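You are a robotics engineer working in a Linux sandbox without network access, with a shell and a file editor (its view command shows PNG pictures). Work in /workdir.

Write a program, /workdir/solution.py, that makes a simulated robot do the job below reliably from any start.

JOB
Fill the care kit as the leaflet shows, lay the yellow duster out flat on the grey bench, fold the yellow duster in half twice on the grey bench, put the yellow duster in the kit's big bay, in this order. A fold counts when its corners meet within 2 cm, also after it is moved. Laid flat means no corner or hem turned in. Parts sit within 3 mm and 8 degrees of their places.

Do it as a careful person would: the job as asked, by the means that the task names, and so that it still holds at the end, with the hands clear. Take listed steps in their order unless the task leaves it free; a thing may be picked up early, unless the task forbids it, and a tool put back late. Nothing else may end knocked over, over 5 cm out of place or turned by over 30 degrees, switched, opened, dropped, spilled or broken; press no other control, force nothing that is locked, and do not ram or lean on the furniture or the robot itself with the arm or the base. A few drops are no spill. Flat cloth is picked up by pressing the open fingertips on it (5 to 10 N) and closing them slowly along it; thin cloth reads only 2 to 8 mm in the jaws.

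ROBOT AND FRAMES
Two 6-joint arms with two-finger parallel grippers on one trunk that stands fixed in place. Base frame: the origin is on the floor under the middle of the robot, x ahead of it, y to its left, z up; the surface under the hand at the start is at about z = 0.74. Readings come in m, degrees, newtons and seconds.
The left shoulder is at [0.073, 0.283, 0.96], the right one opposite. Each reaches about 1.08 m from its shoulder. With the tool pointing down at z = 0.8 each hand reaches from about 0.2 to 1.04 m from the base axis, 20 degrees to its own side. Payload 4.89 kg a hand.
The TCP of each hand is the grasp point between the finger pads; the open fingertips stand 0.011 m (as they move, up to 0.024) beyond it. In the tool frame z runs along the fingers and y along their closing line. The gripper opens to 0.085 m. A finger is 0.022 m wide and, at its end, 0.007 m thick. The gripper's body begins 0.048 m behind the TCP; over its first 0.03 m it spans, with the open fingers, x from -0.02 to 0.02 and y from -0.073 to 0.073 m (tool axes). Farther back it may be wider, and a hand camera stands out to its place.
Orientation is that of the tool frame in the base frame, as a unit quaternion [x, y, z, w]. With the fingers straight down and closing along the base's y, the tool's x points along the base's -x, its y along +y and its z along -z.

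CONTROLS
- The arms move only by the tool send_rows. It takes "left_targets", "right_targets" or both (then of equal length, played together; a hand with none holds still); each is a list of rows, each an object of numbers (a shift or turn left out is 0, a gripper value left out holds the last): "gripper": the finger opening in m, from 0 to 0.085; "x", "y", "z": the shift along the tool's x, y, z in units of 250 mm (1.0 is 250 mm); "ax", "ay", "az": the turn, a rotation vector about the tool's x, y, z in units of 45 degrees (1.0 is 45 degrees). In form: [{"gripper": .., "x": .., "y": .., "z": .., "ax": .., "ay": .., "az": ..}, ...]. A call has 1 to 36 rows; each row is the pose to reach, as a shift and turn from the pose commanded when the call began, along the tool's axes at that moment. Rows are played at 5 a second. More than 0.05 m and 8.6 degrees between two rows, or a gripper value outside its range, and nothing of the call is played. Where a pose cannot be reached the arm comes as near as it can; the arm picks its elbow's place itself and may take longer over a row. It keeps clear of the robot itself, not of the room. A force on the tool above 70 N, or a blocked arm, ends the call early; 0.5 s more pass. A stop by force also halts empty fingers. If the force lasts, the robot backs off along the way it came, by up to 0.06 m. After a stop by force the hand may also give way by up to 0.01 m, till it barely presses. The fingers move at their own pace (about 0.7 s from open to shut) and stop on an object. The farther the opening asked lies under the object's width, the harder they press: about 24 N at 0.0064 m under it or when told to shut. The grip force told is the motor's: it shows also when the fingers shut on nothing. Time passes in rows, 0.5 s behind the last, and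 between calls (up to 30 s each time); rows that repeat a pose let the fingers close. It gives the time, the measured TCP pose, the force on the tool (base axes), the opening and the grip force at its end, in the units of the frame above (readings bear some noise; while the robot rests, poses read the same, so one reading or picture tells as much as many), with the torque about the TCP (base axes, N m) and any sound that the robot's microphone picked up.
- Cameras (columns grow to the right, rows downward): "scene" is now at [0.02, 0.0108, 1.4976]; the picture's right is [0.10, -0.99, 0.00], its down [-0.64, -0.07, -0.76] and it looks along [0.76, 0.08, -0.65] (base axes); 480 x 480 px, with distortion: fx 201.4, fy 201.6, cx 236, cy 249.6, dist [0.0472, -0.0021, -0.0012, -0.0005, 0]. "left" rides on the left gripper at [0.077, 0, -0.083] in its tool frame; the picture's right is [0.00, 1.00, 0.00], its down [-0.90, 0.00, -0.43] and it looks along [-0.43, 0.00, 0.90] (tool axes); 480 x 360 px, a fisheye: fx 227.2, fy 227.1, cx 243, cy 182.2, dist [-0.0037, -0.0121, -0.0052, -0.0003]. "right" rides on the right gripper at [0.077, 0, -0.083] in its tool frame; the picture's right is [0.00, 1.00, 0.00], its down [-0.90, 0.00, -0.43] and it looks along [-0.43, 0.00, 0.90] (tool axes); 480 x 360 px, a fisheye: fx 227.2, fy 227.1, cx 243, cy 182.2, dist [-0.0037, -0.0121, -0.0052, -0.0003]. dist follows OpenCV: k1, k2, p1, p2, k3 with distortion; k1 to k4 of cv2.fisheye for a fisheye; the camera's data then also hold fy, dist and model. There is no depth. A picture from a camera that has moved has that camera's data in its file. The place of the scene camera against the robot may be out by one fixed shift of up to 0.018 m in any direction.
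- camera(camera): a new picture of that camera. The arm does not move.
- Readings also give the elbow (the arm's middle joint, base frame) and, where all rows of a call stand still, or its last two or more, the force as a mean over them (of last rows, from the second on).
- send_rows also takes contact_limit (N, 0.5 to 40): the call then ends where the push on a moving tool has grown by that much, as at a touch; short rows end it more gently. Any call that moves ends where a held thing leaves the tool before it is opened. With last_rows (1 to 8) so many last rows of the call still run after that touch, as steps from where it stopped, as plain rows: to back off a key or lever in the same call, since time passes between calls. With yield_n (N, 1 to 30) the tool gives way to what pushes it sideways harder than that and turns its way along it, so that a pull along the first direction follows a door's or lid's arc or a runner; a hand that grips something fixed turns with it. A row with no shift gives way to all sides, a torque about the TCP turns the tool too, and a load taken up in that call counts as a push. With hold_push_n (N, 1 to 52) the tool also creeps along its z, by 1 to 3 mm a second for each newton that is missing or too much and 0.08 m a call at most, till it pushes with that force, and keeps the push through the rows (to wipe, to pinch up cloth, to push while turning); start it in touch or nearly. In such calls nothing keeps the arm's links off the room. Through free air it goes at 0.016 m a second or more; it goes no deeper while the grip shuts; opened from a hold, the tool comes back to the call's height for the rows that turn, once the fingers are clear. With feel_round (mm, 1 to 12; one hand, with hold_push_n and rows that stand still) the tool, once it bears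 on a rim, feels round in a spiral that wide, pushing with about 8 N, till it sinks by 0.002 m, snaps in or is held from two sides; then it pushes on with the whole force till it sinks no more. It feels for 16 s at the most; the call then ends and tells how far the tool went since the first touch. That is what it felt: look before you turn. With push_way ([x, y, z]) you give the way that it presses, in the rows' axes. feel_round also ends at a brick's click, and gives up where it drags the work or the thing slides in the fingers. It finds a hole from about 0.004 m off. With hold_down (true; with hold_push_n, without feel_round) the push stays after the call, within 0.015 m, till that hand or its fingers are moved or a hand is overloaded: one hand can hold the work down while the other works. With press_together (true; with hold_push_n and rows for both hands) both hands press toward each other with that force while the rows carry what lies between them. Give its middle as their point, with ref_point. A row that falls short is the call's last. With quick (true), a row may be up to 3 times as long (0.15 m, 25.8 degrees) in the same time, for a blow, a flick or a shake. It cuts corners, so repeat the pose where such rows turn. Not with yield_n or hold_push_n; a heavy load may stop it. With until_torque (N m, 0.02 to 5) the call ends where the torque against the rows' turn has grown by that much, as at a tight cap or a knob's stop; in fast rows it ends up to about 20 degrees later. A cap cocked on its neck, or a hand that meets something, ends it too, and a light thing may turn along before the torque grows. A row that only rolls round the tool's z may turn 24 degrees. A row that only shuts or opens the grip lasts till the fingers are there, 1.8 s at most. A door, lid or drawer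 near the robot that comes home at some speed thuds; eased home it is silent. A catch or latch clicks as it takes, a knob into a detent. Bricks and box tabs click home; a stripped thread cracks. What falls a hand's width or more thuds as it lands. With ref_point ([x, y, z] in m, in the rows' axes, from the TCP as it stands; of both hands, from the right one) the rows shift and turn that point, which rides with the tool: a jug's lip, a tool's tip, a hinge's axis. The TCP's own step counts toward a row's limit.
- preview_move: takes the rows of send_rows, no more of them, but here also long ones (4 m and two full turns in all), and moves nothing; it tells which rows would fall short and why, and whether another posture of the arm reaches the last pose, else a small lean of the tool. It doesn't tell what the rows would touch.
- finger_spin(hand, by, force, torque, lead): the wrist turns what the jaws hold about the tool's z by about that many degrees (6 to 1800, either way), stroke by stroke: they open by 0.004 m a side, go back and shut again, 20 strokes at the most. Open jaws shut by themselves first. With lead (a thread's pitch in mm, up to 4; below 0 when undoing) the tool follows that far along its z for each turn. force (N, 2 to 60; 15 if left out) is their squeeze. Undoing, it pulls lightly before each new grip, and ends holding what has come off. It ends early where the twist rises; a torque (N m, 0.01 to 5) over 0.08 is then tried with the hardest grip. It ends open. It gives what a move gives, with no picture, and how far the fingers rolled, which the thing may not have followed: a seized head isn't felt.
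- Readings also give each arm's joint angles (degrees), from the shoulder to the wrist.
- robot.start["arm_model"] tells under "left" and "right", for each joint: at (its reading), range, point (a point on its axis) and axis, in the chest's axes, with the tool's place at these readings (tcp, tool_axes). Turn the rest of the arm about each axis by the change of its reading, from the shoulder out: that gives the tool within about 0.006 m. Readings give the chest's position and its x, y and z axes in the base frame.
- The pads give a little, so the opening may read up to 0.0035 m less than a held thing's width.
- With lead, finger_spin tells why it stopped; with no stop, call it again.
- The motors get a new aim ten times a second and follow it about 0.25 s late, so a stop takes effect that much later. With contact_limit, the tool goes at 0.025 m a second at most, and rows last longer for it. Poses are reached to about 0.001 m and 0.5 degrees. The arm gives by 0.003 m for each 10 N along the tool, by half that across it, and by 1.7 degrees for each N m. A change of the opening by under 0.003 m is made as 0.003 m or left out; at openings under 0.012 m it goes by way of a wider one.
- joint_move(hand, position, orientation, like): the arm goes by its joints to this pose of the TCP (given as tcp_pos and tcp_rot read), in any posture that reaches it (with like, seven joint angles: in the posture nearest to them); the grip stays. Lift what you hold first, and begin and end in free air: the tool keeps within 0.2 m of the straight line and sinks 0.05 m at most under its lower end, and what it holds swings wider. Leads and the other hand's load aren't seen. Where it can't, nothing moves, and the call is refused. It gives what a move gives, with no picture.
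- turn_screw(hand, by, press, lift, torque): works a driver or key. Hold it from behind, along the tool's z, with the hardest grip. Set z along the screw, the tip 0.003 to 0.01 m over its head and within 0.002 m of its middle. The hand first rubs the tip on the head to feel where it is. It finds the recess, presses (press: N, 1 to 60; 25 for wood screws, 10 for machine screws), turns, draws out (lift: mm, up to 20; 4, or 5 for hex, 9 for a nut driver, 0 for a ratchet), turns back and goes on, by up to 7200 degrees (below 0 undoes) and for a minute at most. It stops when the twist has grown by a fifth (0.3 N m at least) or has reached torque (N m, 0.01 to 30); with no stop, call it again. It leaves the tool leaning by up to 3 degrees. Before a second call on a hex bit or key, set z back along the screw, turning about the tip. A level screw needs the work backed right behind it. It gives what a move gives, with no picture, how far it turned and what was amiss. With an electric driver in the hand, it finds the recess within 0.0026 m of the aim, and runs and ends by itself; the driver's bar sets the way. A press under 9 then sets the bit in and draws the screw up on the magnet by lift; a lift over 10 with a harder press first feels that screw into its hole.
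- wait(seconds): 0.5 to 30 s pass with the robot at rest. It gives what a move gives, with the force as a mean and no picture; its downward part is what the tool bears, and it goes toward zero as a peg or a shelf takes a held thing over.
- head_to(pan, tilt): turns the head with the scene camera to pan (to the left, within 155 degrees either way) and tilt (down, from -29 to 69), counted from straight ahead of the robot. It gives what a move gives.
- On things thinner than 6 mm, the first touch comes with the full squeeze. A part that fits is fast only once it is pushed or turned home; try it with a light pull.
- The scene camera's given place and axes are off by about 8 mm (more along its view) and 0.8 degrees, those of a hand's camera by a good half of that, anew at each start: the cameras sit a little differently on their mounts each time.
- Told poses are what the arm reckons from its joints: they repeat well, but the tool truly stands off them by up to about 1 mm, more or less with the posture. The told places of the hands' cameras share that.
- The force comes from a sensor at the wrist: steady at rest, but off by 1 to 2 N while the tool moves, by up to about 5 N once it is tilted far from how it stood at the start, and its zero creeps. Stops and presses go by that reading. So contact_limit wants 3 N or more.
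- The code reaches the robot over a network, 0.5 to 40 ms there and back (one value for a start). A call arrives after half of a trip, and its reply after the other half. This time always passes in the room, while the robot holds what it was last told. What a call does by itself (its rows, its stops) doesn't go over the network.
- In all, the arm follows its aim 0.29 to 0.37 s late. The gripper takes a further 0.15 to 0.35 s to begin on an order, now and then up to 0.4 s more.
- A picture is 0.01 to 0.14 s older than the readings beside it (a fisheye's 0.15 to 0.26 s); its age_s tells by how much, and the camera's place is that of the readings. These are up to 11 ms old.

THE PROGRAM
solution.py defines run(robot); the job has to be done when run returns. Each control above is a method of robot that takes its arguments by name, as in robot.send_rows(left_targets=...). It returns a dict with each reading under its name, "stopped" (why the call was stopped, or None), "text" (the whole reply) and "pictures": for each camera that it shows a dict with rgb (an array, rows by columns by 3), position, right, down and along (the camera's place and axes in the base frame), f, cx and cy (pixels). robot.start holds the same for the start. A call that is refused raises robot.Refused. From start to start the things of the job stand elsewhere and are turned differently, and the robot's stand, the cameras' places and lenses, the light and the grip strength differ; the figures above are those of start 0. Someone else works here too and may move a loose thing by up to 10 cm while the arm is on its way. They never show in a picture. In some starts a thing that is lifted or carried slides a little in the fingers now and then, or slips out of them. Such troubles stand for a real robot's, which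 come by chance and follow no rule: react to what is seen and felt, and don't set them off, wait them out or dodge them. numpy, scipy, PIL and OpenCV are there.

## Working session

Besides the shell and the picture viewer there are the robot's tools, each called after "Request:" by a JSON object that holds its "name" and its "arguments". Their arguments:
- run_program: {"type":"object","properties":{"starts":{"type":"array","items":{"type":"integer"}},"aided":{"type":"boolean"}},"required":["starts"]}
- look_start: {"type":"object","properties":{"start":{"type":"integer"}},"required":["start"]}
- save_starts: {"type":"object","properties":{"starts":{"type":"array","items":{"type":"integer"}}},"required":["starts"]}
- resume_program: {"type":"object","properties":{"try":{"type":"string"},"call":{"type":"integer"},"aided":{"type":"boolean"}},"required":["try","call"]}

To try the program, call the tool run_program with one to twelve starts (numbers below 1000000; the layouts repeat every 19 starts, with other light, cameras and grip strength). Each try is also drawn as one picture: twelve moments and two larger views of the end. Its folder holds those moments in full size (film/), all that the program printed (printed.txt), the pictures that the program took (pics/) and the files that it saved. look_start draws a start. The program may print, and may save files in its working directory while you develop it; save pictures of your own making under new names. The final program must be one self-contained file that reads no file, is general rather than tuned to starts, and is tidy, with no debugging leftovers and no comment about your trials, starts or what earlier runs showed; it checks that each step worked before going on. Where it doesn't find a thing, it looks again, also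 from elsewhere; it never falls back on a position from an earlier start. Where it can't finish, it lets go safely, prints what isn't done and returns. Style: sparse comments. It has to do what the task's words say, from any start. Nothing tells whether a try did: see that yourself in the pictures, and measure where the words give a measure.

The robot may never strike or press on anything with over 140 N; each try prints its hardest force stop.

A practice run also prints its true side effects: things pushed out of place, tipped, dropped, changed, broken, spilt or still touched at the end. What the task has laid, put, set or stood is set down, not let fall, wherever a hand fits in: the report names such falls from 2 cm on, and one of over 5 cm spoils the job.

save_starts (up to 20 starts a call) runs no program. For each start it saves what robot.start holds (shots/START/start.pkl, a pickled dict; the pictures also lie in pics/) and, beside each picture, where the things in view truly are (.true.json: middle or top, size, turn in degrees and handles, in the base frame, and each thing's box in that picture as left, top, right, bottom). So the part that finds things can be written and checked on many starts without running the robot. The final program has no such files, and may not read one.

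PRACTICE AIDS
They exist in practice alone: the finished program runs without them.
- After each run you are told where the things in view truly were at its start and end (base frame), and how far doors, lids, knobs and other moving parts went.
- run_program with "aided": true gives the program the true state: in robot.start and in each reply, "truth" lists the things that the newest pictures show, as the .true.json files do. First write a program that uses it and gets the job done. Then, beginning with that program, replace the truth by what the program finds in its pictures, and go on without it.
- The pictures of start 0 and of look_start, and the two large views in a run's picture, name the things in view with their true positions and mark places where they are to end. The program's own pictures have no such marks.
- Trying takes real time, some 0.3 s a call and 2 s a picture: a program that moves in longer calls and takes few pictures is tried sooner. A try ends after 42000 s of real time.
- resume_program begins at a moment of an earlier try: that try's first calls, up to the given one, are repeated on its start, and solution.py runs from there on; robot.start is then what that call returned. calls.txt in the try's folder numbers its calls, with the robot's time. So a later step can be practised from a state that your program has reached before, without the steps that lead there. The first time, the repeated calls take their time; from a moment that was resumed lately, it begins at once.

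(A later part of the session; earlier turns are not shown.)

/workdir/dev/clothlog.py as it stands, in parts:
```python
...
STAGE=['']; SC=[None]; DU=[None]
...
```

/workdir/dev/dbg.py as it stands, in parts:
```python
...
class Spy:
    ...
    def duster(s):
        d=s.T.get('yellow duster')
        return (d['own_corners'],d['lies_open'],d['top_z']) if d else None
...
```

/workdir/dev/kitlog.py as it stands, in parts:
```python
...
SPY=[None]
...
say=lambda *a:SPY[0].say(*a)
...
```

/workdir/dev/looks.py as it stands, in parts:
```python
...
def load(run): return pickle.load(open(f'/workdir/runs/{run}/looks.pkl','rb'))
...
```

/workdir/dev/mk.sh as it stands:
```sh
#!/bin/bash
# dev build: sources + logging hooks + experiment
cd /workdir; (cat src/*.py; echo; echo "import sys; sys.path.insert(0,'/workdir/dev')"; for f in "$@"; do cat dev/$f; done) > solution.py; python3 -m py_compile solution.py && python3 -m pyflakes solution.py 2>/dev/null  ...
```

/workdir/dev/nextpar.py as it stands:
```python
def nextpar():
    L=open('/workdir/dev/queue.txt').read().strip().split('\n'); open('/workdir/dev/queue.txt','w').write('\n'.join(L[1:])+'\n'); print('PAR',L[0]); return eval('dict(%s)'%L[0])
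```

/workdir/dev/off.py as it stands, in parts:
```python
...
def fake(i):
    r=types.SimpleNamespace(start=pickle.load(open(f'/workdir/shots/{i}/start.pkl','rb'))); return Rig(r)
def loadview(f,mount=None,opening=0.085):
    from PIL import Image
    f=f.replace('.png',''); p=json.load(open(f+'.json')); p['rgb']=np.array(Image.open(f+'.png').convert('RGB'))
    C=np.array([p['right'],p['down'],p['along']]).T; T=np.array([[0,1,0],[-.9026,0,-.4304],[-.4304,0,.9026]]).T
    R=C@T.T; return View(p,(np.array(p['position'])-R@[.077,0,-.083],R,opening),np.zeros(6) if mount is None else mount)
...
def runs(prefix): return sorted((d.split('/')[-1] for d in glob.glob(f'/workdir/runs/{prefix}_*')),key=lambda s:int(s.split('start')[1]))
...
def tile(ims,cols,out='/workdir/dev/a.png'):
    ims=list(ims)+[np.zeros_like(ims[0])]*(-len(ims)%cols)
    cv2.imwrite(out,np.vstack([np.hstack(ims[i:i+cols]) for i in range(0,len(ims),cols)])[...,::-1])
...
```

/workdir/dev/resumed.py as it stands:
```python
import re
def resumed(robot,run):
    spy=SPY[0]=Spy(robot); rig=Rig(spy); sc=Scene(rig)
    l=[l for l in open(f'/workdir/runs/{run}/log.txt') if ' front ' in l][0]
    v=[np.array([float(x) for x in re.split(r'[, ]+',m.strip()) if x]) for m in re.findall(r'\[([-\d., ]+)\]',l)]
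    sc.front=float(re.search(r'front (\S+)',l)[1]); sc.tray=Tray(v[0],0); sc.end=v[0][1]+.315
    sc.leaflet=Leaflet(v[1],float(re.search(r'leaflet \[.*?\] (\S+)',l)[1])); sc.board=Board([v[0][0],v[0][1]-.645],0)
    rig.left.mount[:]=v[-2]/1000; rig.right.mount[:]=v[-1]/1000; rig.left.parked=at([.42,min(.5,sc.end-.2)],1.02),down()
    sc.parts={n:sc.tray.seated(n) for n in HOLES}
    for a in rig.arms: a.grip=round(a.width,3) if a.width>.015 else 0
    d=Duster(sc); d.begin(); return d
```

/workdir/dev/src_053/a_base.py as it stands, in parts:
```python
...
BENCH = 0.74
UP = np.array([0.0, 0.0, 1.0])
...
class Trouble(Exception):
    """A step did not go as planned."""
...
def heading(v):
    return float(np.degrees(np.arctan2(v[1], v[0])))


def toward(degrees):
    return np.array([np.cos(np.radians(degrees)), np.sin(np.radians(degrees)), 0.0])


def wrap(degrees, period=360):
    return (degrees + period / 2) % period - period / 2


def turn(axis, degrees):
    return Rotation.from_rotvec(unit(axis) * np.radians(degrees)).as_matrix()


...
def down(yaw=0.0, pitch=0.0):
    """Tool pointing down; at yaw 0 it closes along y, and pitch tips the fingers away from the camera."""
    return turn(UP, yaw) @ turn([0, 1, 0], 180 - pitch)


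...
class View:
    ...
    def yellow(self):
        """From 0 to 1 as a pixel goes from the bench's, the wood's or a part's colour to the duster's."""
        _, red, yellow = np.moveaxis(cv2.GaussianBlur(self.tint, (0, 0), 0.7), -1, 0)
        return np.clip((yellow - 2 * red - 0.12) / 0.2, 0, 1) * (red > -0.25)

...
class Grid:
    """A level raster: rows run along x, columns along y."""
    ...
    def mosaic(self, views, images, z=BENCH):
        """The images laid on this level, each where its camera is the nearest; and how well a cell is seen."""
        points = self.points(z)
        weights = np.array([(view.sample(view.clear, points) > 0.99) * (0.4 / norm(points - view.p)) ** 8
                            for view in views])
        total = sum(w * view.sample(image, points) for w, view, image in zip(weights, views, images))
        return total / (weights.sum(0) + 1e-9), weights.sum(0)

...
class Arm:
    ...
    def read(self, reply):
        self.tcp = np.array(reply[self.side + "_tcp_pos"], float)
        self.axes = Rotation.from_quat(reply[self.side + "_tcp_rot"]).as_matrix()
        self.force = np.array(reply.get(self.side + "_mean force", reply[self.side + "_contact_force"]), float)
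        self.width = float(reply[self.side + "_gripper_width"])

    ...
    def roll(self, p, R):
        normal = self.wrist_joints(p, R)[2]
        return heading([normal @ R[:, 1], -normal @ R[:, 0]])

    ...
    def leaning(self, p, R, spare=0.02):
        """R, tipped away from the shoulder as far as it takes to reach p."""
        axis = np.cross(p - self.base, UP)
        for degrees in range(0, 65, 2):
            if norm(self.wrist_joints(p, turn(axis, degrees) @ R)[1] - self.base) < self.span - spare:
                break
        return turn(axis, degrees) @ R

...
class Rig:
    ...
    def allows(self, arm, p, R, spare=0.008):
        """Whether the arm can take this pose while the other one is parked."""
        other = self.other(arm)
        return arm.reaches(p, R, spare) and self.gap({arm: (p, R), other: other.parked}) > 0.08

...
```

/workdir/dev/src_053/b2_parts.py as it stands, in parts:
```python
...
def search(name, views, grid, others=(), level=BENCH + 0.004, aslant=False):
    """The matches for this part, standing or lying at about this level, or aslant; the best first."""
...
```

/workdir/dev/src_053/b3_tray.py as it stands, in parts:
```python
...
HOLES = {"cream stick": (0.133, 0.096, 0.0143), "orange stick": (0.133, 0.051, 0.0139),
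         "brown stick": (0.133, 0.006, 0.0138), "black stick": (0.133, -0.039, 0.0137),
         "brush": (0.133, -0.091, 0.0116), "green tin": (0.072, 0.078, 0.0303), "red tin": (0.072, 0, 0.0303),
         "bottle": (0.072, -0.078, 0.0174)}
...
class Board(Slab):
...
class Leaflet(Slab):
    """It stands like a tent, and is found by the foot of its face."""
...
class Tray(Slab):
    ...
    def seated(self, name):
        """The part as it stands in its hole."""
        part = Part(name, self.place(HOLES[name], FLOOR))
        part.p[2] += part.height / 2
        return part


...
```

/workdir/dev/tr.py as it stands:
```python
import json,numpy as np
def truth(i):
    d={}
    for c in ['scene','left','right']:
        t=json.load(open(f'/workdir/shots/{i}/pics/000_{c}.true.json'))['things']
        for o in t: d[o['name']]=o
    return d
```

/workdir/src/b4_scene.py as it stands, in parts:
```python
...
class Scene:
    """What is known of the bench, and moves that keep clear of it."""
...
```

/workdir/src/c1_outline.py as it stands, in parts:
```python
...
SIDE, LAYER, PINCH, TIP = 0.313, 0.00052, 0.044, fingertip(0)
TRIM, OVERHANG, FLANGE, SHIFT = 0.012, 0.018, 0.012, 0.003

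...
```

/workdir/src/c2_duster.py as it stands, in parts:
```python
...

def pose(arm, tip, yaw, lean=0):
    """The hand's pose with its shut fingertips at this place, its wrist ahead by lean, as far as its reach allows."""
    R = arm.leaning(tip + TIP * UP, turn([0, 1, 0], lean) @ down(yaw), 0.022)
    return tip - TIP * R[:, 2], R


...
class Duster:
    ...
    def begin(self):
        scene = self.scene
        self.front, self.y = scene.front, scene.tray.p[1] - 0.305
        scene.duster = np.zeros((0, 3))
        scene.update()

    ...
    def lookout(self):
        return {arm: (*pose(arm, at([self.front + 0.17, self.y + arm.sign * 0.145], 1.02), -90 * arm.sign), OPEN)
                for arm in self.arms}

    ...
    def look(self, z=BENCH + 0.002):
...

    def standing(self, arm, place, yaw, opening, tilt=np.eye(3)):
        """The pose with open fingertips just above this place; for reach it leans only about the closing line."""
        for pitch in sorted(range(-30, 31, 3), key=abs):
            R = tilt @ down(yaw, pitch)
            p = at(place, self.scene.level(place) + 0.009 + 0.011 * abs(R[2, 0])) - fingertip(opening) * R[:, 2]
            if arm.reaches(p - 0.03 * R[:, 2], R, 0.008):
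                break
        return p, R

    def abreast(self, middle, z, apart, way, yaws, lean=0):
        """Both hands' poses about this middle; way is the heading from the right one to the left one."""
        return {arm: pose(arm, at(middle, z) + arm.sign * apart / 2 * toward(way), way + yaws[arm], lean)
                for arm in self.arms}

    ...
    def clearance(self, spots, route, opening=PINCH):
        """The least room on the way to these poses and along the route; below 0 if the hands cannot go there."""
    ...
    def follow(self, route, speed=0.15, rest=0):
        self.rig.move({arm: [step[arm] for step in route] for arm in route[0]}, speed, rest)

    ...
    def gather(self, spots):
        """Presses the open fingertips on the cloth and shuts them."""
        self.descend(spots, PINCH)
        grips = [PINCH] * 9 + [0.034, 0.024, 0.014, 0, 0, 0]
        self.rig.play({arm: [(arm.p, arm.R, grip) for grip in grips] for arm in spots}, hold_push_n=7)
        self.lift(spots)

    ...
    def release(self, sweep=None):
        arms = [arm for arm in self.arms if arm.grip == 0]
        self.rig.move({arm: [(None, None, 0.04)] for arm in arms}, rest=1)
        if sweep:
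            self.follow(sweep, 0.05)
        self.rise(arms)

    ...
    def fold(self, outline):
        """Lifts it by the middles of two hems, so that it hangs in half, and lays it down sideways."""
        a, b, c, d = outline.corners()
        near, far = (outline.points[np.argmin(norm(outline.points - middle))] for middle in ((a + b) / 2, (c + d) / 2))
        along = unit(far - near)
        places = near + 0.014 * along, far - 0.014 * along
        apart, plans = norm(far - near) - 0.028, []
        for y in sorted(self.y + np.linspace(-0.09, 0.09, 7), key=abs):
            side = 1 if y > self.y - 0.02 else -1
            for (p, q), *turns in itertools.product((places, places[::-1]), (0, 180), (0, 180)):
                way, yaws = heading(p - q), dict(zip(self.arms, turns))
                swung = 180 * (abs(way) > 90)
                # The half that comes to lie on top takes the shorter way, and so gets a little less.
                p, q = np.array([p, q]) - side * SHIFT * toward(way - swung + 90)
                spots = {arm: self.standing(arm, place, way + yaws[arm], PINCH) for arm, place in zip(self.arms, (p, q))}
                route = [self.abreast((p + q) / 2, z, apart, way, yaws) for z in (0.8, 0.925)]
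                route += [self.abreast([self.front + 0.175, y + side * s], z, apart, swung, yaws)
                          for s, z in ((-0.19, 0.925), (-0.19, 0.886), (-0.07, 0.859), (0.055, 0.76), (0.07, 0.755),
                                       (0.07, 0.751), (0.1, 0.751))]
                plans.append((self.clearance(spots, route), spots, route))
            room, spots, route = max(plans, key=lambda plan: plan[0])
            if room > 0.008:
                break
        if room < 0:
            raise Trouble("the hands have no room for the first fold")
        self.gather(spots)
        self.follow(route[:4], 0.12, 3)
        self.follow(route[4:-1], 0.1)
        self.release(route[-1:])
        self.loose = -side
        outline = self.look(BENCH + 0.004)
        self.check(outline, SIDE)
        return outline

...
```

```bash
cd /workdir && for s in 110 101 111 109; do grep -A7 "LOOK fold " runs/080_start$s/log.txt | grep -v pinch | cut -c1-230; done; python3 - <<'E'
import cv2,numpy as np
rows=[]
for s,k in ((110,0),(101,1),(111,1)):
    r=[]
    for i in range(3):
        im=cv2.imread(f'/workdir/runs/080_start{s}/snap0{i}.png'); c=im[360*k+20:360*k+260,80:400]; r.append(cv2.resize(c,None,fx=1.4,fy=1.4))
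    rows.append(np.hstack(r))
cv2.imwrite('/workdir/dev/a.png',np.vstack(rows))
E
```

```text
[100 261s 1066r] LOOK fold area 0.51 open 0.51 whole 1 sides [157.0, 321.6, 156.0, 318.3] flaw [0] true [316.0, 7.1, 315.0, 5.4, 317.1, 314.0] top 0.756 
      CORNERS [[739, 110, 744], [423, 108, 741], [422, 101, 742], [737, 106, 741]] quad [[421, 111], [419, -46], [741, -41], [739, 115]]
[110 283s 1158r] SNAP scooped [[685, 118, 744], [387, 83, 782], [396, 84, 765], [692, 108, 741]] (0.49, 0.782) [0.0024, 0.0028] [[401, 95, 756], [400, -31, 755]]
[113 286s 1183r] LOOK fold_again area 0.12 open 0.32 whole 0 sides [152.8, 80.5, 149.7, 75.9] flaw [0] true [207.1, 18.0, 201.4, 12.6, 195.6, 212.8] top 0.88 
      CORNERS [[685, 118, 744], [533, 82, 880], [533, 83, 862], [692, 108, 741]] quad [[615, 117], [615, -36], [695, -32], [691, 117]]
[114 290s 1208r] lean ['yaw -88 lean 25', 'yaw -268 lean 25']
[116 290s 1211r] SNAP laid [[685, 117, 744], [669, 93, 789], [662, 94, 774], [692, 108, 741]] (0.27, 0.789) [0.0024, 0.0028] [[657, 105, 764], [661, -20, 765]]
[148 415s 1630r] LOOK fold area 0.51 open 0.51 whole 1 sides [153.3, 321.0, 157.6, 319.4] flaw [0] true [318.0, 8.5, 311.5, 22.5, 321.2, 308.6] top 0.759 
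      CORNERS [[570, -48, 741], [888, -51, 741], [891, -59, 741], [580, -57, 759]] quad [[570, 92], [570, -61], [891, -64], [889, 94]]
[158 436s 1720r] SNAP scooped [[545, -32, 767], [839, -45, 741], [842, -53, 741], [544, -44, 769]] (0.47, 0.769) [0.0023, 0.0023] [[551, 75, 755], [551, -43, 756]]
[161 439s 1741r] LOOK fold_again area 0.12 open 0.31 whole 0 sides [156.1, 77.1, 155.6, 74.4] flaw [0] true [199.9, 8.5, 201.9, 12.1, 203.0, 199.3] top 0.865 
      CORNERS [[682, -31, 864], [839, -45, 741], [842, -53, 741], [683, -43, 865]] quad [[765, 98], [765, -58], [842, -53], [839, 102]]
[162 443s 1763r] lean ['yaw -90 lean 20', 'yaw -268 lean 17']
[164 443s 1765r] SNAP laid [[811, -31, 778], [839, -45, 741], [842, -53, 741], [812, -43, 778]] (0.25, 0.778) [0.0023, 0.0023] [[806, 75, 764], [808, -41, 765]]
[68 171s 603r] LOOK fold area 0.51 open 0.5 whole 1 sides [160.3, 321.6, 156.6, 311.7] flaw [0] true [311.0, 3.6, 315.0, 9.2, 311.1, 315.0] top 0.755 
      CORNERS [[424, -110, 743], [735, -106, 744], [735, -104, 741], [420, -102, 741]] quad [[426, 43], [420, -117], [742, -111], [737, 46]]
[78 193s 696r] SNAP scooped [[391, -102, 776], [685, -101, 743], [686, -98, 741], [390, -95, 775]] (0.47, 0.777) [0.0025, 0.0025] [[401, 26, 756], [401, -98, 756]]
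[81 196s 723r] LOOK fold_again area 0.12 open 0.29 whole 0 sides [156.2, 82.0, 147.9, 79.5] flaw [0] true [198.6, 3.7, 202.1, 7.1, 200.7, 200.1] top 0.875 
      CORNERS [[534, -102, 872], [685, -101, 743], [686, -98, 741], [533, -95, 873]] quad [[612, 51], [612, -105], [693, -99], [691, 49]]
[82 200s 750r] lean ['yaw -89 lean 25', 'yaw -269 lean 25']
[84 200s 752r] SNAP laid [[669, -92, 784], [685, -101, 743], [686, -98, 741], [669, -84, 786]] (0.26, 0.787) [0.0025, 0.0025] [[658, 36, 765], [659, -87, 765]]
[242 682s 2943r] LOOK fold area 0.51 open 0.5 whole 1 sides [155.6, 319.1, 155.4, 320.8] flaw [0] true [314.0, 13.9, 315.0, 12.4, 319.3, 310.2] top 0.757 
      CORNERS [[473, 72, 748], [787, 71, 746], [792, 59, 741], [477, 61, 744]] quad [[472, 74], [471, -82], [790, -82], [792, 74]]
[252 703s 3030r] SNAP scooped [[444, 61, 771], [739, 69, 746], [745, 58, 741], [445, 55, 766]] (0.5, 0.776) [0.0028, 0.0031] [[451, 57, 756], [451, -66, 755]]
[255 706s 3054r] LOOK fold_again area 0.12 open 0.31 whole 0 sides [153.0, 79.0, 152.1, 79.5] flaw [0] true [196.8, 13.5, 202.8, 7.3, 204.5, 195.5] top 0.875 
      CORNERS [[584, 61, 867], [739, 69, 746], [745, 58, 741], [583, 55, 863]] quad [[665, 69], [665, -84], [744, -83], [744, 69]]
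[256 710s 3080r] lean ['yaw -90 lean 25', 'yaw 90 lean 25']
[258 710s 3081r] SNAP laid [[718, 61, 779], [739, 68, 746], [745, 58, 741], [716, 56, 776]] (0.27, 0.786) [0.0028, 0.0031] [[710, 57, 764], [711, -66, 765]]
```

View /workdir/dev/a.png

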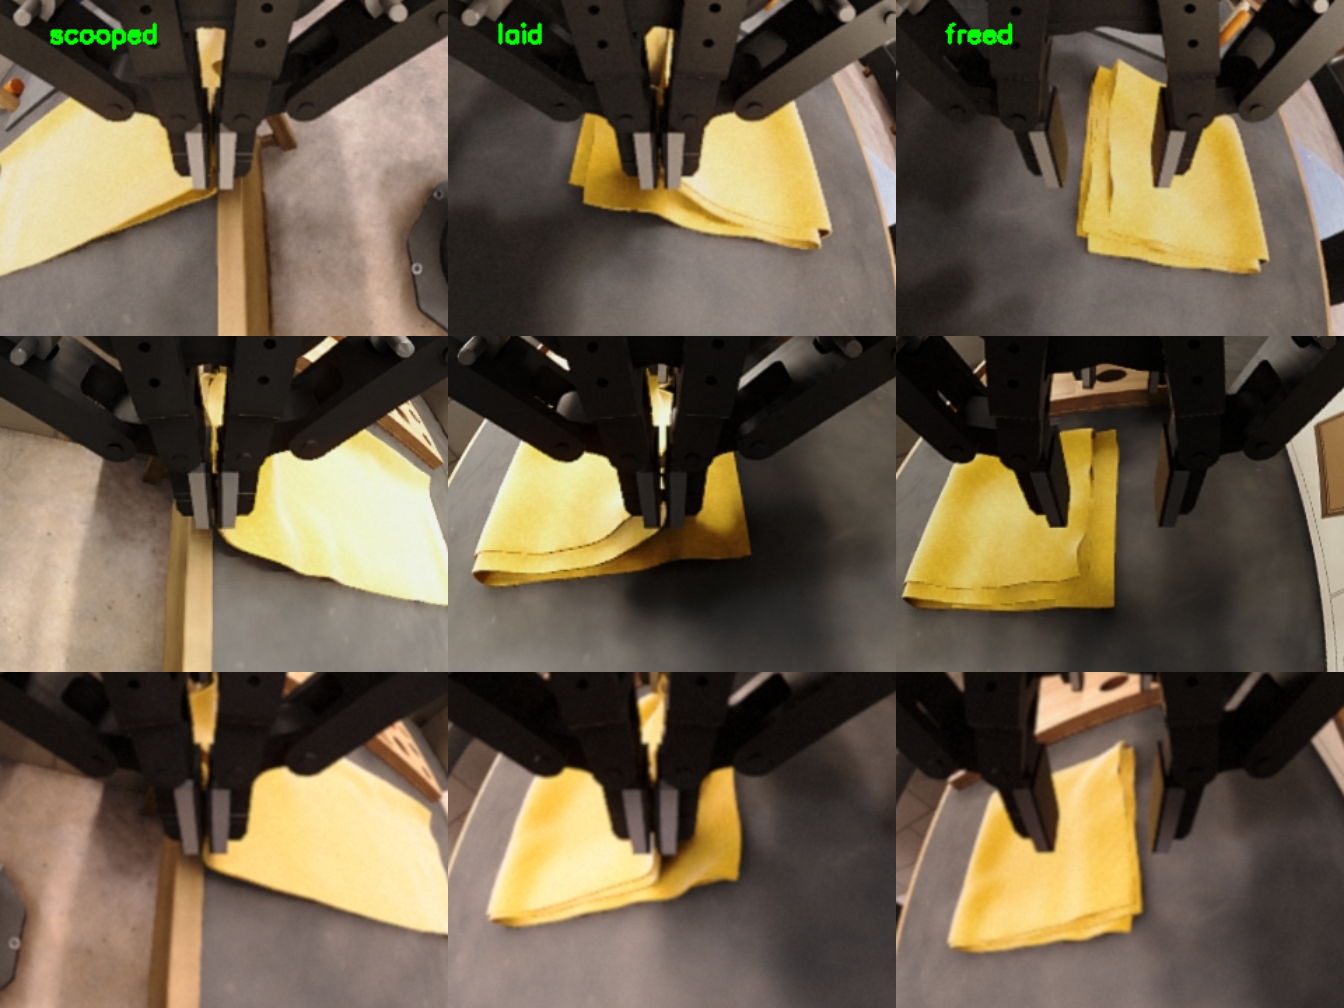

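```bash
cd /workdir && cat dev/off.py; ls runs/080_start110/pics | tail -30 | tr '\n' ' '; tail -45 runs/080_start110/calls.txt | cut -c1-100 | head -30
```

```text
import pickle,glob,sys,types,json,numpy as np
sys.path.insert(0,'/workdir/dev')
np.set_printoptions(precision=4,suppress=True,linewidth=200)
exec('\n'.join(open(f).read() for f in sorted(glob.glob('/workdir/src/*.py'))))
def fake(i):
    r=types.SimpleNamespace(start=pickle.load(open(f'/workdir/shots/{i}/start.pkl','rb'))); return Rig(r)
def loadview(f,mount=None,opening=0.085):
    from PIL import Image
    f=f.replace('.png',''); p=json.load(open(f+'.json')); p['rgb']=np.array(Image.open(f+'.png').convert('RGB'))
    C=np.array([p['right'],p['down'],p['along']]).T; T=np.array([[0,1,0],[-.9026,0,-.4304],[-.4304,0,.9026]]).T
    R=C@T.T; return View(p,(np.array(p['position'])-R@[.077,0,-.083],R,opening),np.zeros(6) if mount is None else mount)
from tr import truth
N=['cream filler stick','orange filler stick','brown filler stick','black filler stick','round wax brush','green wax tin','red wax tin','oil bottle']
def pics(run,cam): return sorted(glob.glob(f'/workdir/runs/{run}/pics/*_{cam}.png'))
def runs(prefix): return sorted((d.split('/')[-1] for d in glob.glob(f'/workdir/runs/{prefix}_*')),key=lambda s:int(s.split('start')[1]))
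def lay(run): return int(run.split('start')[1])%19
def truepart(run,k):
    t=truth(lay(run))[N[k]]; ax=UP
    if t['tilt']>80: ax=toward(180 if lay(run)==12 else 0)
    return Part(list(SHAPES)[k],t['centre'],ax)
def overlay(v,things,sc=2,box=None):
    im=cv2.resize(v.rgb,None,fx=sc,fy=sc,interpolation=cv2.INTER_CUBIC)
    for t in things:
        p=t.edges(v.p)[0]
        for o in things: p=p[~o.hides(p,v.p)]
        for u in v.project(p): cv2.circle(im,tuple((((u+.5)*sc-.5)*8).astype(int).tolist()),4,(0,255,255),-1,shift=3)
    if box is not None:
        u=((v.project(box[0])+.5)*sc).astype(int); h=box[1]; im=np.pad(im,((h,h),(h,h),(0,0)))[max(u[1],0):max(u[1],0)+2*h,max(u[0],0):max(u[0],0)+2*h]; im=cv2.resize(im,(2*h,2*h)) if im.size else np.zeros((2*h,2*h,3),np.uint8)
    return im[::-1,::-1]
def tile(ims,cols,out='/workdir/dev/a.png'):
    ims=list(ims)+[np.zeros_like(ims[0])]*(-len(ims)%cols)
    cv2.imwrite(out,np.vstack([np.hstack(ims[i:i+cols]) for i in range(0,len(ims),cols)])[...,::-1])
_truth=truth
def fulltruth(run):
    T=_truth(lay(run))
    for n,c,t in pickle.load(open(f'/workdir/runs/{run}/truthlog.pkl','rb')):
        for o in t or []: T.setdefault(o['name'],o)
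    return T
144_left.json 144_left.png 145_right.json 145_right.png 149_left.json 149_left.png 150_right.json 150_right.png 152_left.json 152_left.png 153_right.json 153_right.png 166_left.json 166_left.png 167_right.json 167_right.png 177_left.json 177_left.png 178_right.json 178_right.png 183_left.json 183_left.png 184_right.json 184_right.png 188_left.json 188_left.png 189_right.json 189_right.png 195_left.json 195_left.png 117 292.7 s send_rows
118 294.1 s send_rows
119 295.2 s send_rows
120 295.2 s camera
121 295.2 s camera
122 298.6 s send_rows
123 298.6 s camera
124 298.7 s camera
125 299.8 s send_rows
126 304.1 s send_rows
127 310.3 s send_rows
128 313.0 s send_rows
129 316.1 s send_rows
130 317.0 s send_rows
131 324.7 s send_rows
132 325.9 s send_rows
133 327.7 s send_rows
134 333.6 s send_rows
135 333.6 s camera
136 333.7 s camera
137 336.4 s send_rows
138 339.1 s send_rows
139 342.2 s send_rows
140 343.1 s send_rows
141 345.9 s send_rows
142 347.0 s send_rows
143 354.9 s send_rows
144 356.2 s send_rows
145 356.3 s camera
146 356.3 s camera
```

```bash
cd /workdir && cat > dev/side.py <<'E'
from off import *
import re
ims=[]
for run in runs('080'):
    L=open(f'/workdir/runs/{run}/log.txt').read().split('\n')
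    l=[l for l in L if ' front ' in l][0]; front=float(re.search(r'front (\S+)',l)[1])
    v=[np.array([float(x) for x in re.split(r'[, ]+',m.strip()) if x]) for m in re.findall(r'\[([-\d., ]+)\]',l)]
    mounts=v[-2]/1000,v[-1]/1000
    m=[re.search(r'\[(\d+) .*SNAP scooped (\[\[.*?\]\]) \(.*?\) (\[.*?\]) (\[\[.*\]\])',l) for l in L if 'SNAP scooped' in l][0]
    n=int(m[1]); C=np.array(eval(m[2]))/1000; H=np.array(eval(m[4]))/1000
    P=sorted(glob.glob(f'/workdir/runs/{run}/pics/*.png')); 
    f=[[p for p in P if p.endswith('%03d_%s.png'%(k,s))] for k,s in ((n-1,'left'),(n,'right'))]
    views=[loadview(x[0],mo,0) for x,mo in zip(f,mounts)]
    y=H[:,1].mean()
    grid=Grid([front+.03,y-.13],[front+.16,y+.13],.001)
    yel,seen=grid.mosaic(views,[v.yellow() for v in views],BENCH+.003)
    ims.append(np.dstack([yel*255,yel*255,(seen==0)*255]).astype(np.uint8))
    mask=yel>.5
    xs=grid.xy[:,0,0]; out=[]
    for k,sg in ((0,1),(1,-1)):
        e=np.where(mask,sg*grid.xy[...,1],-9).max(1)
        a=np.polyfit(xs-H[k,0],e,1); out.append((a[1]-sg*H[k,1],a[0],e[:10].mean()-sg*H[k,1]))
    near=np.argsort(C[:,0])[:2]; k=np.argmin(abs(H[:,1]-C[near,1].mean())); sg=1-2*k
    print(run[-3:],'LR'[k],'true',np.round(np.sort((C[near,1]-H[k,1])*sg)*1000),'loose',np.round(np.array(out[k])*1000),'other',np.round(np.array(out[1-k])*1000))
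tile([i[:128,:258] for i in ims],4)
E
cd dev && python3 side.py
```

```text
Traceback (most recent call last):
  File "/workdir/dev/side.py", line 13, in <module>
    views=[loadview(x[0],mo,0) for x,mo in zip(f,mounts)]
                    ~^^^
IndexError: list index out of range
```

View /workdir/dev/a.png

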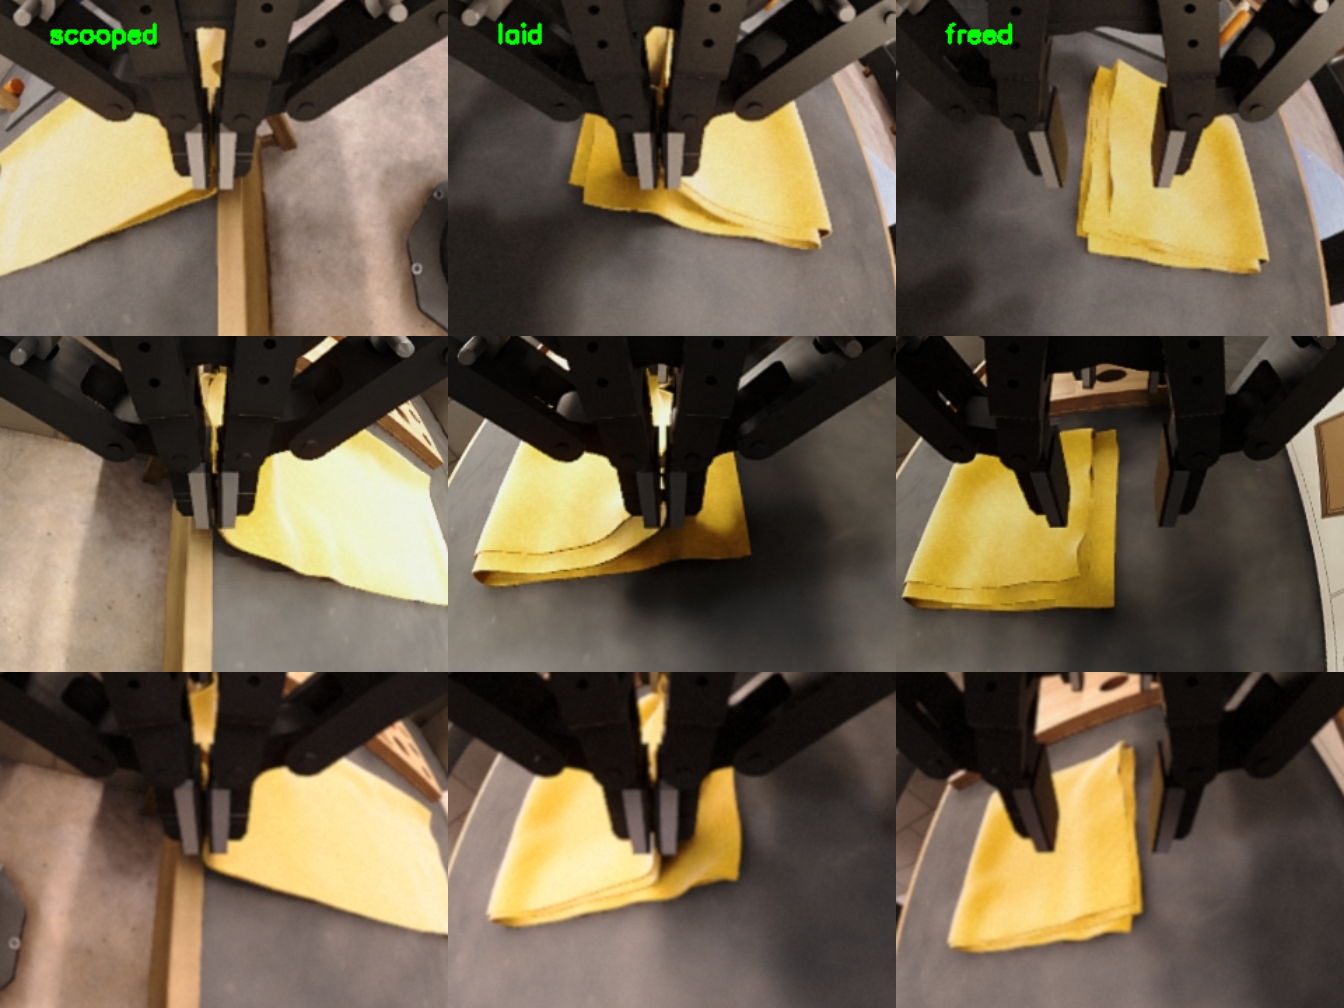

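```bash
cd /workdir/dev && python3 - <<'E'
s=open('side.py').read()
s=s.replace("""    f=[[p for p in P if p.endswith('%03d_%s.png'%(k,s))] for k,s in ((n-1,'left'),(n,'right'))]
""","""    sn=int(sum('SNAP' in l for l in L[:L.index(m.string)])); S=cv2.imread(f'/workdir/runs/{run}/snap%02d.png'%sn).astype(int)
    f=[[min((p for p in P if s in p),key=lambda p:abs(cv2.imread(p)[::-1,::-1][100:]-S[360*k+100:360*k+360]).mean())] for k,s in ((0,'_left'),(1,'_right'))]
""")
open('side.py','w').write(s)
E
python3 side.py
```

```text
100 L true [1. 8.] loose [15.  3. 14.] other [ 14. -17.  13.]
101 R true [-11.   1.] loose [10. 42. 11.] other [ 23. -34.  21.]
102 R true [-0.  8.] loose [11.  8. 11.] other [10. 22. 11.]
103 L true [1. 8.] loose [12. 31. 13.] other [  37. -284.   18.]
104 R true [3. 6.] loose [12. -4. 12.] other [16. -3. 16.]
105 L true [2. 9.] loose [13. 26. 13.] other [ 13. -51.  12.]
106 R true [ 5. 12.] loose [ 14. -18.  13.] other [ 21. -34.  20.]
107 L true [ 8. 11.] loose [   97. -1206.    18.] other [ 10. -11.   9.]
108 L true [ 6. 12.] loose [17. 31. 17.] other [11. -1.  9.]
109 L true [-2.  4.] loose [  5602. -80841.     11.] other [  5626. -81176.     18.]
110 L true [-12. -11.] loose [ 3. 66.  5.] other [  31. -155.   25.]
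111 R true [-3.  4.] loose [8. 2. 7.] other [19. 34. 20.]
```

```bash
cd /workdir && python3 - <<'E'
s=open('src/c2_duster.py').read()
s=s.replace('''def pose(arm, tip, yaw, lean=0):
    """The hand's pose with its shut fingertips at this place, its wrist ahead by lean, as far as its reach allows."""
    R = arm.leaning(tip + TIP * UP, turn([0, 1, 0], lean) @ down(yaw), 0.022)
''','''def pose(arm, tip, yaw, lean=0, side=0):
    """The hand's pose with its shut fingertips at this place, leaning toward that side as far as its reach allows."""
    R = arm.leaning(tip + TIP * UP, turn(toward(side + 90), lean) @ down(yaw), 0.022)
''')
s=s.replace('''    def standing(self, arm, place, yaw, opening, tilt=np.eye(3)):''','''    def standing(self, arm, place, yaw, opening):''').replace("R = tilt @ down(yaw, pitch)","R = down(yaw, pitch)")
s=s.replace('''    def abreast(self, middle, z, apart, way, yaws, lean=0):''','''    def abreast(self, middle, z, apart, way, yaws, *lean):''').replace("way + yaws[arm], lean)","way + yaws[arm], *lean)")
old=s[s.index("        for y in sorted(self.y + np.linspace(-0.09"):s.index("        self.loose = -side")]
new='''        for y in sorted(self.y + np.linspace(-0.09, 0.09, 7), key=abs):
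            side = 1 if y > self.y - 0.02 else -1
            for (p, q), *turns in itertools.product((places, places[::-1]), (0, 180), (0, 180)):
                way, yaws = heading(p - q), dict(zip(self.arms, turns))
                swung = 180 * (abs(way) > 90)
                spots = {arm: self.standing(arm, place, way + yaws[arm], PINCH) for arm, place in zip(self.arms, (p, q))}
                route = [self.abreast((p + q) / 2, z, apart, way, yaws) for z in (0.8, 0.925)]
                route += [self.abreast([self.front + 0.175, y + side * s], z, apart, swung, yaws, lean * LEAN, 90 * side)
                          for s, z, lean in ((-0.19, 0.925, 1), (-0.19, 0.886, 1), (-0.07, 0.859, 1), (0.045, 0.775, 1), (0.07, 0.755, 0),
                                       (0.07, 0.751, 0), (0.1, 0.751, 0))]
                plans.append((self.clearance(spots, route), spots, route, side))
            room, spots, route, side = max(plans, key=lambda plan: plan[0])
            if room > 0.008:
                break
        if room < 0:
            raise Trouble("the hands have no room for the first fold")
        self.gather(spots)
        self.follow(route[:4], 0.12, 3)
        self.follow(route[4:-1], 0.1)
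        self.release(route[-1:])
'''
s=s.replace(old,new)
open('src/c2_duster.py','w').write(s)
E
sed -i 's/FLANGE, SHIFT = 0.012, 0.018, 0.012, 0.003/FLANGE, LEAN = 0.012, 0.018, 0.012, 50/' src/c1_outline.py
cat > dev/lean1.py <<'E'
from off import *
import re,io,contextlib
class Stop(Exception): pass
for run in runs('080'):
    rig=fake(0); sc=Scene(rig)
    l=[l for l in open(f'/workdir/runs/{run}/log.txt') if ' front ' in l][0]
    v=[np.array([float(x) for x in re.split(r'[, ]+',m.strip()) if x]) for m in re.findall(r'\[([-\d., ]+)\]',l)]
    sc.front=float(re.search(r'front (\S+)',l)[1]); sc.tray=Tray(v[0],0); sc.end=v[0][1]+.315
    sc.leaflet=Leaflet(v[1],float(re.search(r'leaflet \[.*?\] (\S+)',l)[1])); sc.board=Board([v[0][0],v[0][1]-.645],0)
    sc.parts={n:sc.tray.seated(n) for n in HOLES}
    d=Duster(sc); d.begin()
    for a,(p,R,g) in d.lookout().items(): a.p,a.R=p,R
    r=[x for x in pickle.load(open(f'/workdir/runs/{run}/looks.pkl','rb')) if x['stage']=='spread'][-1]
    C=np.array(r['true'][0]); C[:,2]=.742; m=C.mean(0); C=C[np.argsort([wrap(heading(c-m)-135+45)%360 for c in C])]
    o=types.SimpleNamespace(corners=lambda:C,points=(C+np.roll(C,1,0))/2)
    out=[]
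    for LEAN in (0,30,40,50,60):
        log=[]; cl=Duster.clearance.__get__(d)
        d.clearance=lambda *a:(log.append(cl(*a)),log[-1])[1]
        def g(s): raise Stop
        d.gather=g
        try: d.fold(o)
        except (Stop,Trouble): pass
        out.append('%d: %5.1f n%d'%(LEAN,max(log)*1000,len(log)//8))
    print(run[-3:],round(sc.front,3),round(d.y,3),' | '.join(out))
E
cd dev; time python3 lean1.py
```

```text
100 0.355 0.081 0:  30.0 n1 | 30:  30.0 n1 | 40:  30.0 n1 | 50:  30.0 n1 | 60:  30.0 n1
101 0.555 -0.02 0:  25.6 n4 | 30:  25.6 n4 | 40:  25.6 n4 | 50:  25.6 n4 | 60:  25.6 n4
102 0.355 -0.02 0:  10.1 n2 | 30:  10.1 n2 | 40:  10.1 n2 | 50:  10.1 n2 | 60:  10.1 n2
103 0.455 0.03 0:  30.0 n1 | 30:  30.0 n1 | 40:  30.0 n1 | 50:  30.0 n1 | 60:  30.0 n1
104 0.455 -0.02 0:  13.1 n1 | 30:  13.1 n1 | 40:  13.1 n1 | 50:  13.1 n1 | 60:  13.1 n1
105 0.355 0.03 0:  30.0 n1 | 30:  30.0 n1 | 40:  30.0 n1 | 50:  30.0 n1 | 60:  30.0 n1
106 0.455 -0.02 0:  12.7 n1 | 30:  12.7 n1 | 40:  12.7 n1 | 50:  12.7 n1 | 60:  12.7 n1
107 0.555 0.13 0:  13.4 n2 | 30:  13.4 n2 | 40:  13.4 n2 | 50:  13.4 n2 | 60:  13.4 n2
108 0.455 0.031 0:  30.0 n1 | 30:  30.0 n1 | 40:  30.0 n1 | 50:  30.0 n1 | 60:  30.0 n1
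109 0.455 0.03 0:  30.0 n1 | 30:  30.0 n1 | 40:  30.0 n1 | 50:  30.0 n1 | 60:  30.0 n1
110 0.405 0.13 0:  30.0 n1 | 30:  30.0 n1 | 40:  30.0 n1 | 50:  30.0 n1 | 60:  30.0 n1
111 0.405 -0.069 0:  10.1 n4 | 30:  10.1 n4 | 40:  10.1 n4 | 50:  10.1 n4 | 60:  10.1 n4
real	0m44.836s
user	0m44.878s
sys	0m0.111s
```

```bash
cd /workdir/dev && sed -i 's/^        log=\[\]; cl=/        sys.modules["off"].LEAN=LEAN; log=[]; cl=/' lean1.py && python3 lean1.py
```

```text
100 0.355 0.081 0:  30.0 n1 | 30:  30.0 n1 | 40:  30.0 n1 | 50:  30.0 n1 | 60:  30.0 n1
101 0.555 -0.02 0:  26.0 n1 | 30:  18.3 n1 | 40:  24.2 n2 | 50:  25.6 n4 | 60:  15.3 n4
102 0.355 -0.02 0:  14.9 n1 | 30:  14.9 n1 | 40:  24.2 n2 | 50:  10.1 n2 | 60:  30.0 n4
103 0.455 0.03 0:  30.0 n1 | 30:  30.0 n1 | 40:  30.0 n1 | 50:  30.0 n1 | 60:  30.0 n1
104 0.455 -0.02 0:  14.9 n1 | 30:  14.9 n1 | 40:  14.9 n1 | 50:  13.1 n1 | 60:  19.2 n2
105 0.355 0.03 0:  30.0 n1 | 30:  30.0 n1 | 40:  30.0 n1 | 50:  30.0 n1 | 60:  30.0 n1
106 0.455 -0.02 0:  14.9 n1 | 30:  14.9 n1 | 40:  14.9 n1 | 50:  12.7 n1 | 60:  18.8 n2
107 0.555 0.13 0:  21.8 n1 | 30:  25.9 n1 | 40:  15.2 n1 | 50:  13.4 n2 | 60:  14.1 n3
108 0.455 0.031 0:  30.0 n1 | 30:  30.0 n1 | 40:  30.0 n1 | 50:  30.0 n1 | 60:  30.0 n1
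109 0.455 0.03 0:  30.0 n1 | 30:  30.0 n1 | 40:  30.0 n1 | 50:  30.0 n1 | 60:  30.0 n1
110 0.405 0.13 0:  30.0 n1 | 30:  30.0 n1 | 40:  30.0 n1 | 50:  30.0 n1 | 60:  30.0 n1
111 0.405 -0.069 0:  14.9 n3 | 30:  14.9 n3 | 40:  24.2 n4 | 50:  10.1 n4 | 60:  30.0 n5
```

```bash
cd /workdir && cat > dev/exp32.py <<'E'
from nextpar import nextpar
@quiet
def run(robot):
    global LEAN
    P=nextpar(); d=resumed(robot,P['run']); STAGE[0]='spread'; LEAN=P['lean']
    o=d.look(); f=d.follow
    def tr(tag):
        d.rig.look(d.arms[0]); c=np.array(SPY[0].duster()[0]); say(tag,np.round(c*1000).astype(int).tolist(),[np.round((a.tcp+TIP*a.axes[:,2])*1000).astype(int).tolist() for a in d.arms],[a.width for a in d.arms])
    n=[0]
    def follow(route,*a):
        if len(route)==4: 
            n[0]+=1
            if n[0]==1: f(route[:3],*a); tr('hanging'); f(route[3:],*a); tr('touch')
            else: f(route[:2],*a); tr('low'); f(route[2:],*a); tr('down')
        else: f(route,*a)
    d.follow=follow; tr('flat')
    d.fold(o); say('loose',d.loose)
E
bash dev/mk.sh kitlog.py clothlog.py resumed.py exp32.py
printf "run='080_start107',lean=55\nrun='080_start104',lean=55\n" > dev/queue.txt
```

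```text
(no output)
```

Request:
{"name": "resume_program", "arguments": {"try": "080_start107", "call": 72, "aided": true}}

```text
start 107: the program ran to its end; ended at 215 s after 22 calls; force stops 0; side effects: none; picture: runs/083_start107/film.png
truly, at the start (base frame, m): green wax tin middle [0.908, -0.16, 0.766], turned 33.0 degrees; red wax tin middle [0.697, -0.173, 0.766], turned 14.0 degrees; oil bottle middle [0.554, -0.174, 0.757], turned -93.0 degrees; cream filler stick middle [0.66, -0.286, 0.783], turned -92.0 degrees; orange filler stick middle [0.682, -0.233, 0.783], turned -92.0 degrees; brown filler stick middle [0.77, -0.166, 0.783], turned -92.0 degrees; black filler stick middle [0.758, -0.228, 0.783], turned -92.0 degrees; round wax brush middle [0.82, -0.233, 0.788], turned -114.0 degrees; yellow duster middle [0.669, 0.15, 0.76], its own corners [[0.712, 0.197, 0.741], [0.767, 0.139, 0.741], [0.623, 0.169, 0.782], [0.61, 0.225, 0.741]], 20% lying open; grey bench top [0.895, 0.11, 0.74], turned -90.0 degrees; kit's big bay top [0.694, 0.435, 0.746], turned -90.0 degrees; care kit tray middle [0.755, 0.435, 0.751], turned -90.0 degrees; polish parts board middle [0.768, -0.228, 0.744], turned -92.0 degrees
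truly, at the end (base frame, m): green wax tin middle [0.908, -0.16, 0.766], turned 33.0 degrees; red wax tin middle [0.697, -0.173, 0.766], turned 14.0 degrees; oil bottle middle [0.554, -0.174, 0.757], turned -93.0 degrees; cream filler stick middle [0.66, -0.286, 0.783], turned -92.0 degrees; orange filler stick middle [0.682, -0.233, 0.783], turned -92.0 degrees; brown filler stick middle [0.77, -0.166, 0.783], turned -92.0 degrees; black filler stick middle [0.758, -0.228, 0.783], turned -92.0 degrees; round wax brush middle [0.82, -0.233, 0.788], turned -114.0 degrees; yellow duster middle [0.732, 0.062, 0.742], its own corners [[0.891, 0.136, 0.741], [0.888, 0.135, 0.743], [0.573, 0.134, 0.744], [0.575, 0.138, 0.741]], 51% lying open; grey bench top [0.895, 0.11, 0.74], turned -90.0 degrees; kit's big bay top [0.694, 0.435, 0.746], turned -90.0 degrees; care kit tray middle [0.755, 0.435, 0.751], turned -90.0 degrees; polish parts board middle [0.768, -0.228, 0.744], turned -92.0 degrees; care kit leaflet middle [1.073, 0.176, 0.873], turned -89.0 degrees
```

Request:
{"name": "resume_program", "arguments": {"try": "080_start104", "call": 88, "aided": true}}

```text
start 104: the program ran to its end; ended at 268 s after 22 calls; force stops 0; side effects: none; picture: runs/084_start104/film.png
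truly, at the start (base frame, m): green wax tin middle [0.76, -0.415, 0.766], turned 0.0 degrees; red wax tin middle [0.51, -0.291, 0.766], turned -68.0 degrees; oil bottle middle [0.752, -0.339, 0.79], turned -177.0 degrees; cream filler stick middle [0.533, -0.435, 0.783], turned -85.0 degrees; orange filler stick middle [0.548, -0.379, 0.783], turned -85.0 degrees; brown filler stick middle [0.626, -0.302, 0.783], turned -85.0 degrees; black filler stick middle [0.622, -0.365, 0.783], turned -85.0 degrees; round wax brush middle [0.681, -0.296, 0.788], turned -171.0 degrees; yellow duster middle [0.623, -0.025, 0.763], its own corners [[0.66, 0.036, 0.741], [0.718, -0.036, 0.742], [0.592, -0.006, 0.794], [0.532, 0.024, 0.742]], 18% lying open; grey bench top [0.795, -0.04, 0.74], turned -90.0 degrees; kit's big bay top [0.594, 0.285, 0.746], turned -90.0 degrees; polish parts board middle [0.632, -0.364, 0.744], turned -85.0 degrees; care kit tray middle [0.655, 0.285, 0.751], turned -90.0 degrees
truly, at the end (base frame, m): green wax tin middle [0.76, -0.415, 0.766], turned 0.0 degrees; red wax tin middle [0.51, -0.291, 0.766], turned -68.0 degrees; oil bottle middle [0.752, -0.339, 0.79], turned -177.0 degrees; cream filler stick middle [0.533, -0.435, 0.783], turned -85.0 degrees; orange filler stick middle [0.548, -0.379, 0.783], turned -85.0 degrees; brown filler stick middle [0.626, -0.302, 0.783], turned -85.0 degrees; black filler stick middle [0.622, -0.365, 0.783], turned -85.0 degrees; round wax brush middle [0.681, -0.296, 0.788], turned -171.0 degrees; yellow duster middle [0.631, 0.018, 0.742], its own corners [[0.792, -0.057, 0.741], [0.475, -0.058, 0.741], [0.472, -0.053, 0.744], [0.788, -0.053, 0.743]], 52% lying open; grey bench top [0.795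, -0.04, 0.74], turned -90.0 degrees; kit's big bay top [0.594, 0.285, 0.746], turned -90.0 degrees; care kit tray middle [0.655, 0.285, 0.751], turned -90.0 degrees; polish parts board middle [0.632, -0.364, 0.744], turned -85.0 degrees; care kit leaflet middle [0.978, -0.06, 0.873], turned -98.0 degrees
```

```bash
cd /workdir && for r in 083 084; do grep -v "^ *$" runs/${r}_start*/log.txt | cut -c1-220; done
```

```text
PAR run='080_start107',lean=55
[3 181s 3r] LOOK spread area 1.03 open 0.99 whole 1 sides [316.0, 317.5, 319.2, 319.1] flaw [1] true [313.0, 316.0, 310.0, 317.0, 444.1, 444.1] top 0.749 
[4 181s 4r] flat [[890, -29, 741], [889, 284, 741], [573, 282, 741], [573, -28, 741]] [[725, 274, 1020], [725, -15, 1020]] [0.0852, 0.0852]
[7 194s 32r]   pinch z [0.7664 0.7658] [0.0024, 0.0024] [[0.1, 0.0, 6.6], [-1.0, 0.0, 6.5]]
[10 199s 62r] hanging [[889, 264, 778], [887, 267, 787], [571, 286, 790], [573, 272, 780]] [[875, 260, 920], [585, 259, 922]] [0.0024, 0.0024]
[12 201s 72r] touch [[889, 263, 744], [888, 266, 754], [572, 282, 754], [574, 267, 744]] [[876, 261, 886], [585, 260, 885]] [0.0024, 0.0024]
[14 204s 95r] low [[891, 158, 741], [888, 156, 743], [573, 154, 744], [575, 158, 741]] [[876, 23, 775], [585, 25, 774]] [0.0024, 0.0024]
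[16 206s 111r] down [[891, 136, 741], [888, 135, 743], [573, 134, 744], [575, 138, 741]] [[877, -1, 752], [585, 0, 751]] [0.0024, 0.0024]
[16 206s 111r]   release apart 0.289 [0.0024, 0.0024]
[22 215s 127r] LOOK fold area 0.52 open 0.51 whole 1 sides [161.6, 320.2, 161.2, 316.5] flaw [0] true [3.7, 315.0, 5.4, 316.0, 318.0, 313.0] top 0.749 
      CORNERS [[891, 136, 741], [888, 135, 743], [573, 134, 744], [575, 138, 741]] quad [[574, 140], [570, -21], [890, -21], [890, 141]]
[22 215s 127r] loose 1
PAR run='080_start104',lean=55
[3 233s 3r] LOOK spread area 1.01 open 0.99 whole 1 sides [318.0, 316.8, 313.6, 313.4] flaw [1] true [308.1, 315.4, 316.0, 311.1, 445.6, 438.6] top 0.751 
[4 233s 4r] flat [[796, 133, 741], [488, 141, 741], [473, -174, 741], [789, -178, 742]] [[625, 125, 1020], [624, -164, 1020]] [0.0847, 0.0853]
[7 246s 36r]   pinch z [0.7656 0.7656] [0.0023, 0.0023] [[-1.1, 0.3, 6.2], [-1.0, -0.6, 6.5]]
[10 252s 69r] hanging [[786, -187, 777], [474, -188, 779], [472, -197, 790], [786, -188, 790]] [[487, -180, 922], [773, -178, 921]] [0.0023, 0.0023]
[12 253s 77r] touch [[787, -186, 741], [475, -186, 744], [472, -196, 754], [786, -189, 755]] [[486, -180, 886], [774, -180, 885]] [0.0023, 0.0023]
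[14 257s 100r] low [[791, -81, 741], [476, -78, 741], [473, -73, 744], [787, -76, 743]] [[488, 55, 775], [774, 55, 776]] [0.0023, 0.0023]
[16 259s 117r] down [[793, -57, 741], [475, -58, 741], [472, -53, 744], [788, -53, 744]] [[487, 80, 752], [774, 80, 753]] [0.0023, 0.0023]
[16 259s 117r]   release apart 0.288 [0.0023, 0.0023]
[22 268s 133r] LOOK fold area 0.53 open 0.52 whole 1 sides [161.6, 320.3, 161.8, 318.2] flaw [0] true [317.0, 6.6, 316.0, 6.0, 320.0, 313.0] top 0.751 
      CORNERS [[792, -57, 741], [475, -58, 741], [472, -53, 744], [788, -53, 743]] quad [[471, 99], [471, -62], [791, -60], [789, 102]]
[22 268s 133r] loose -1
```

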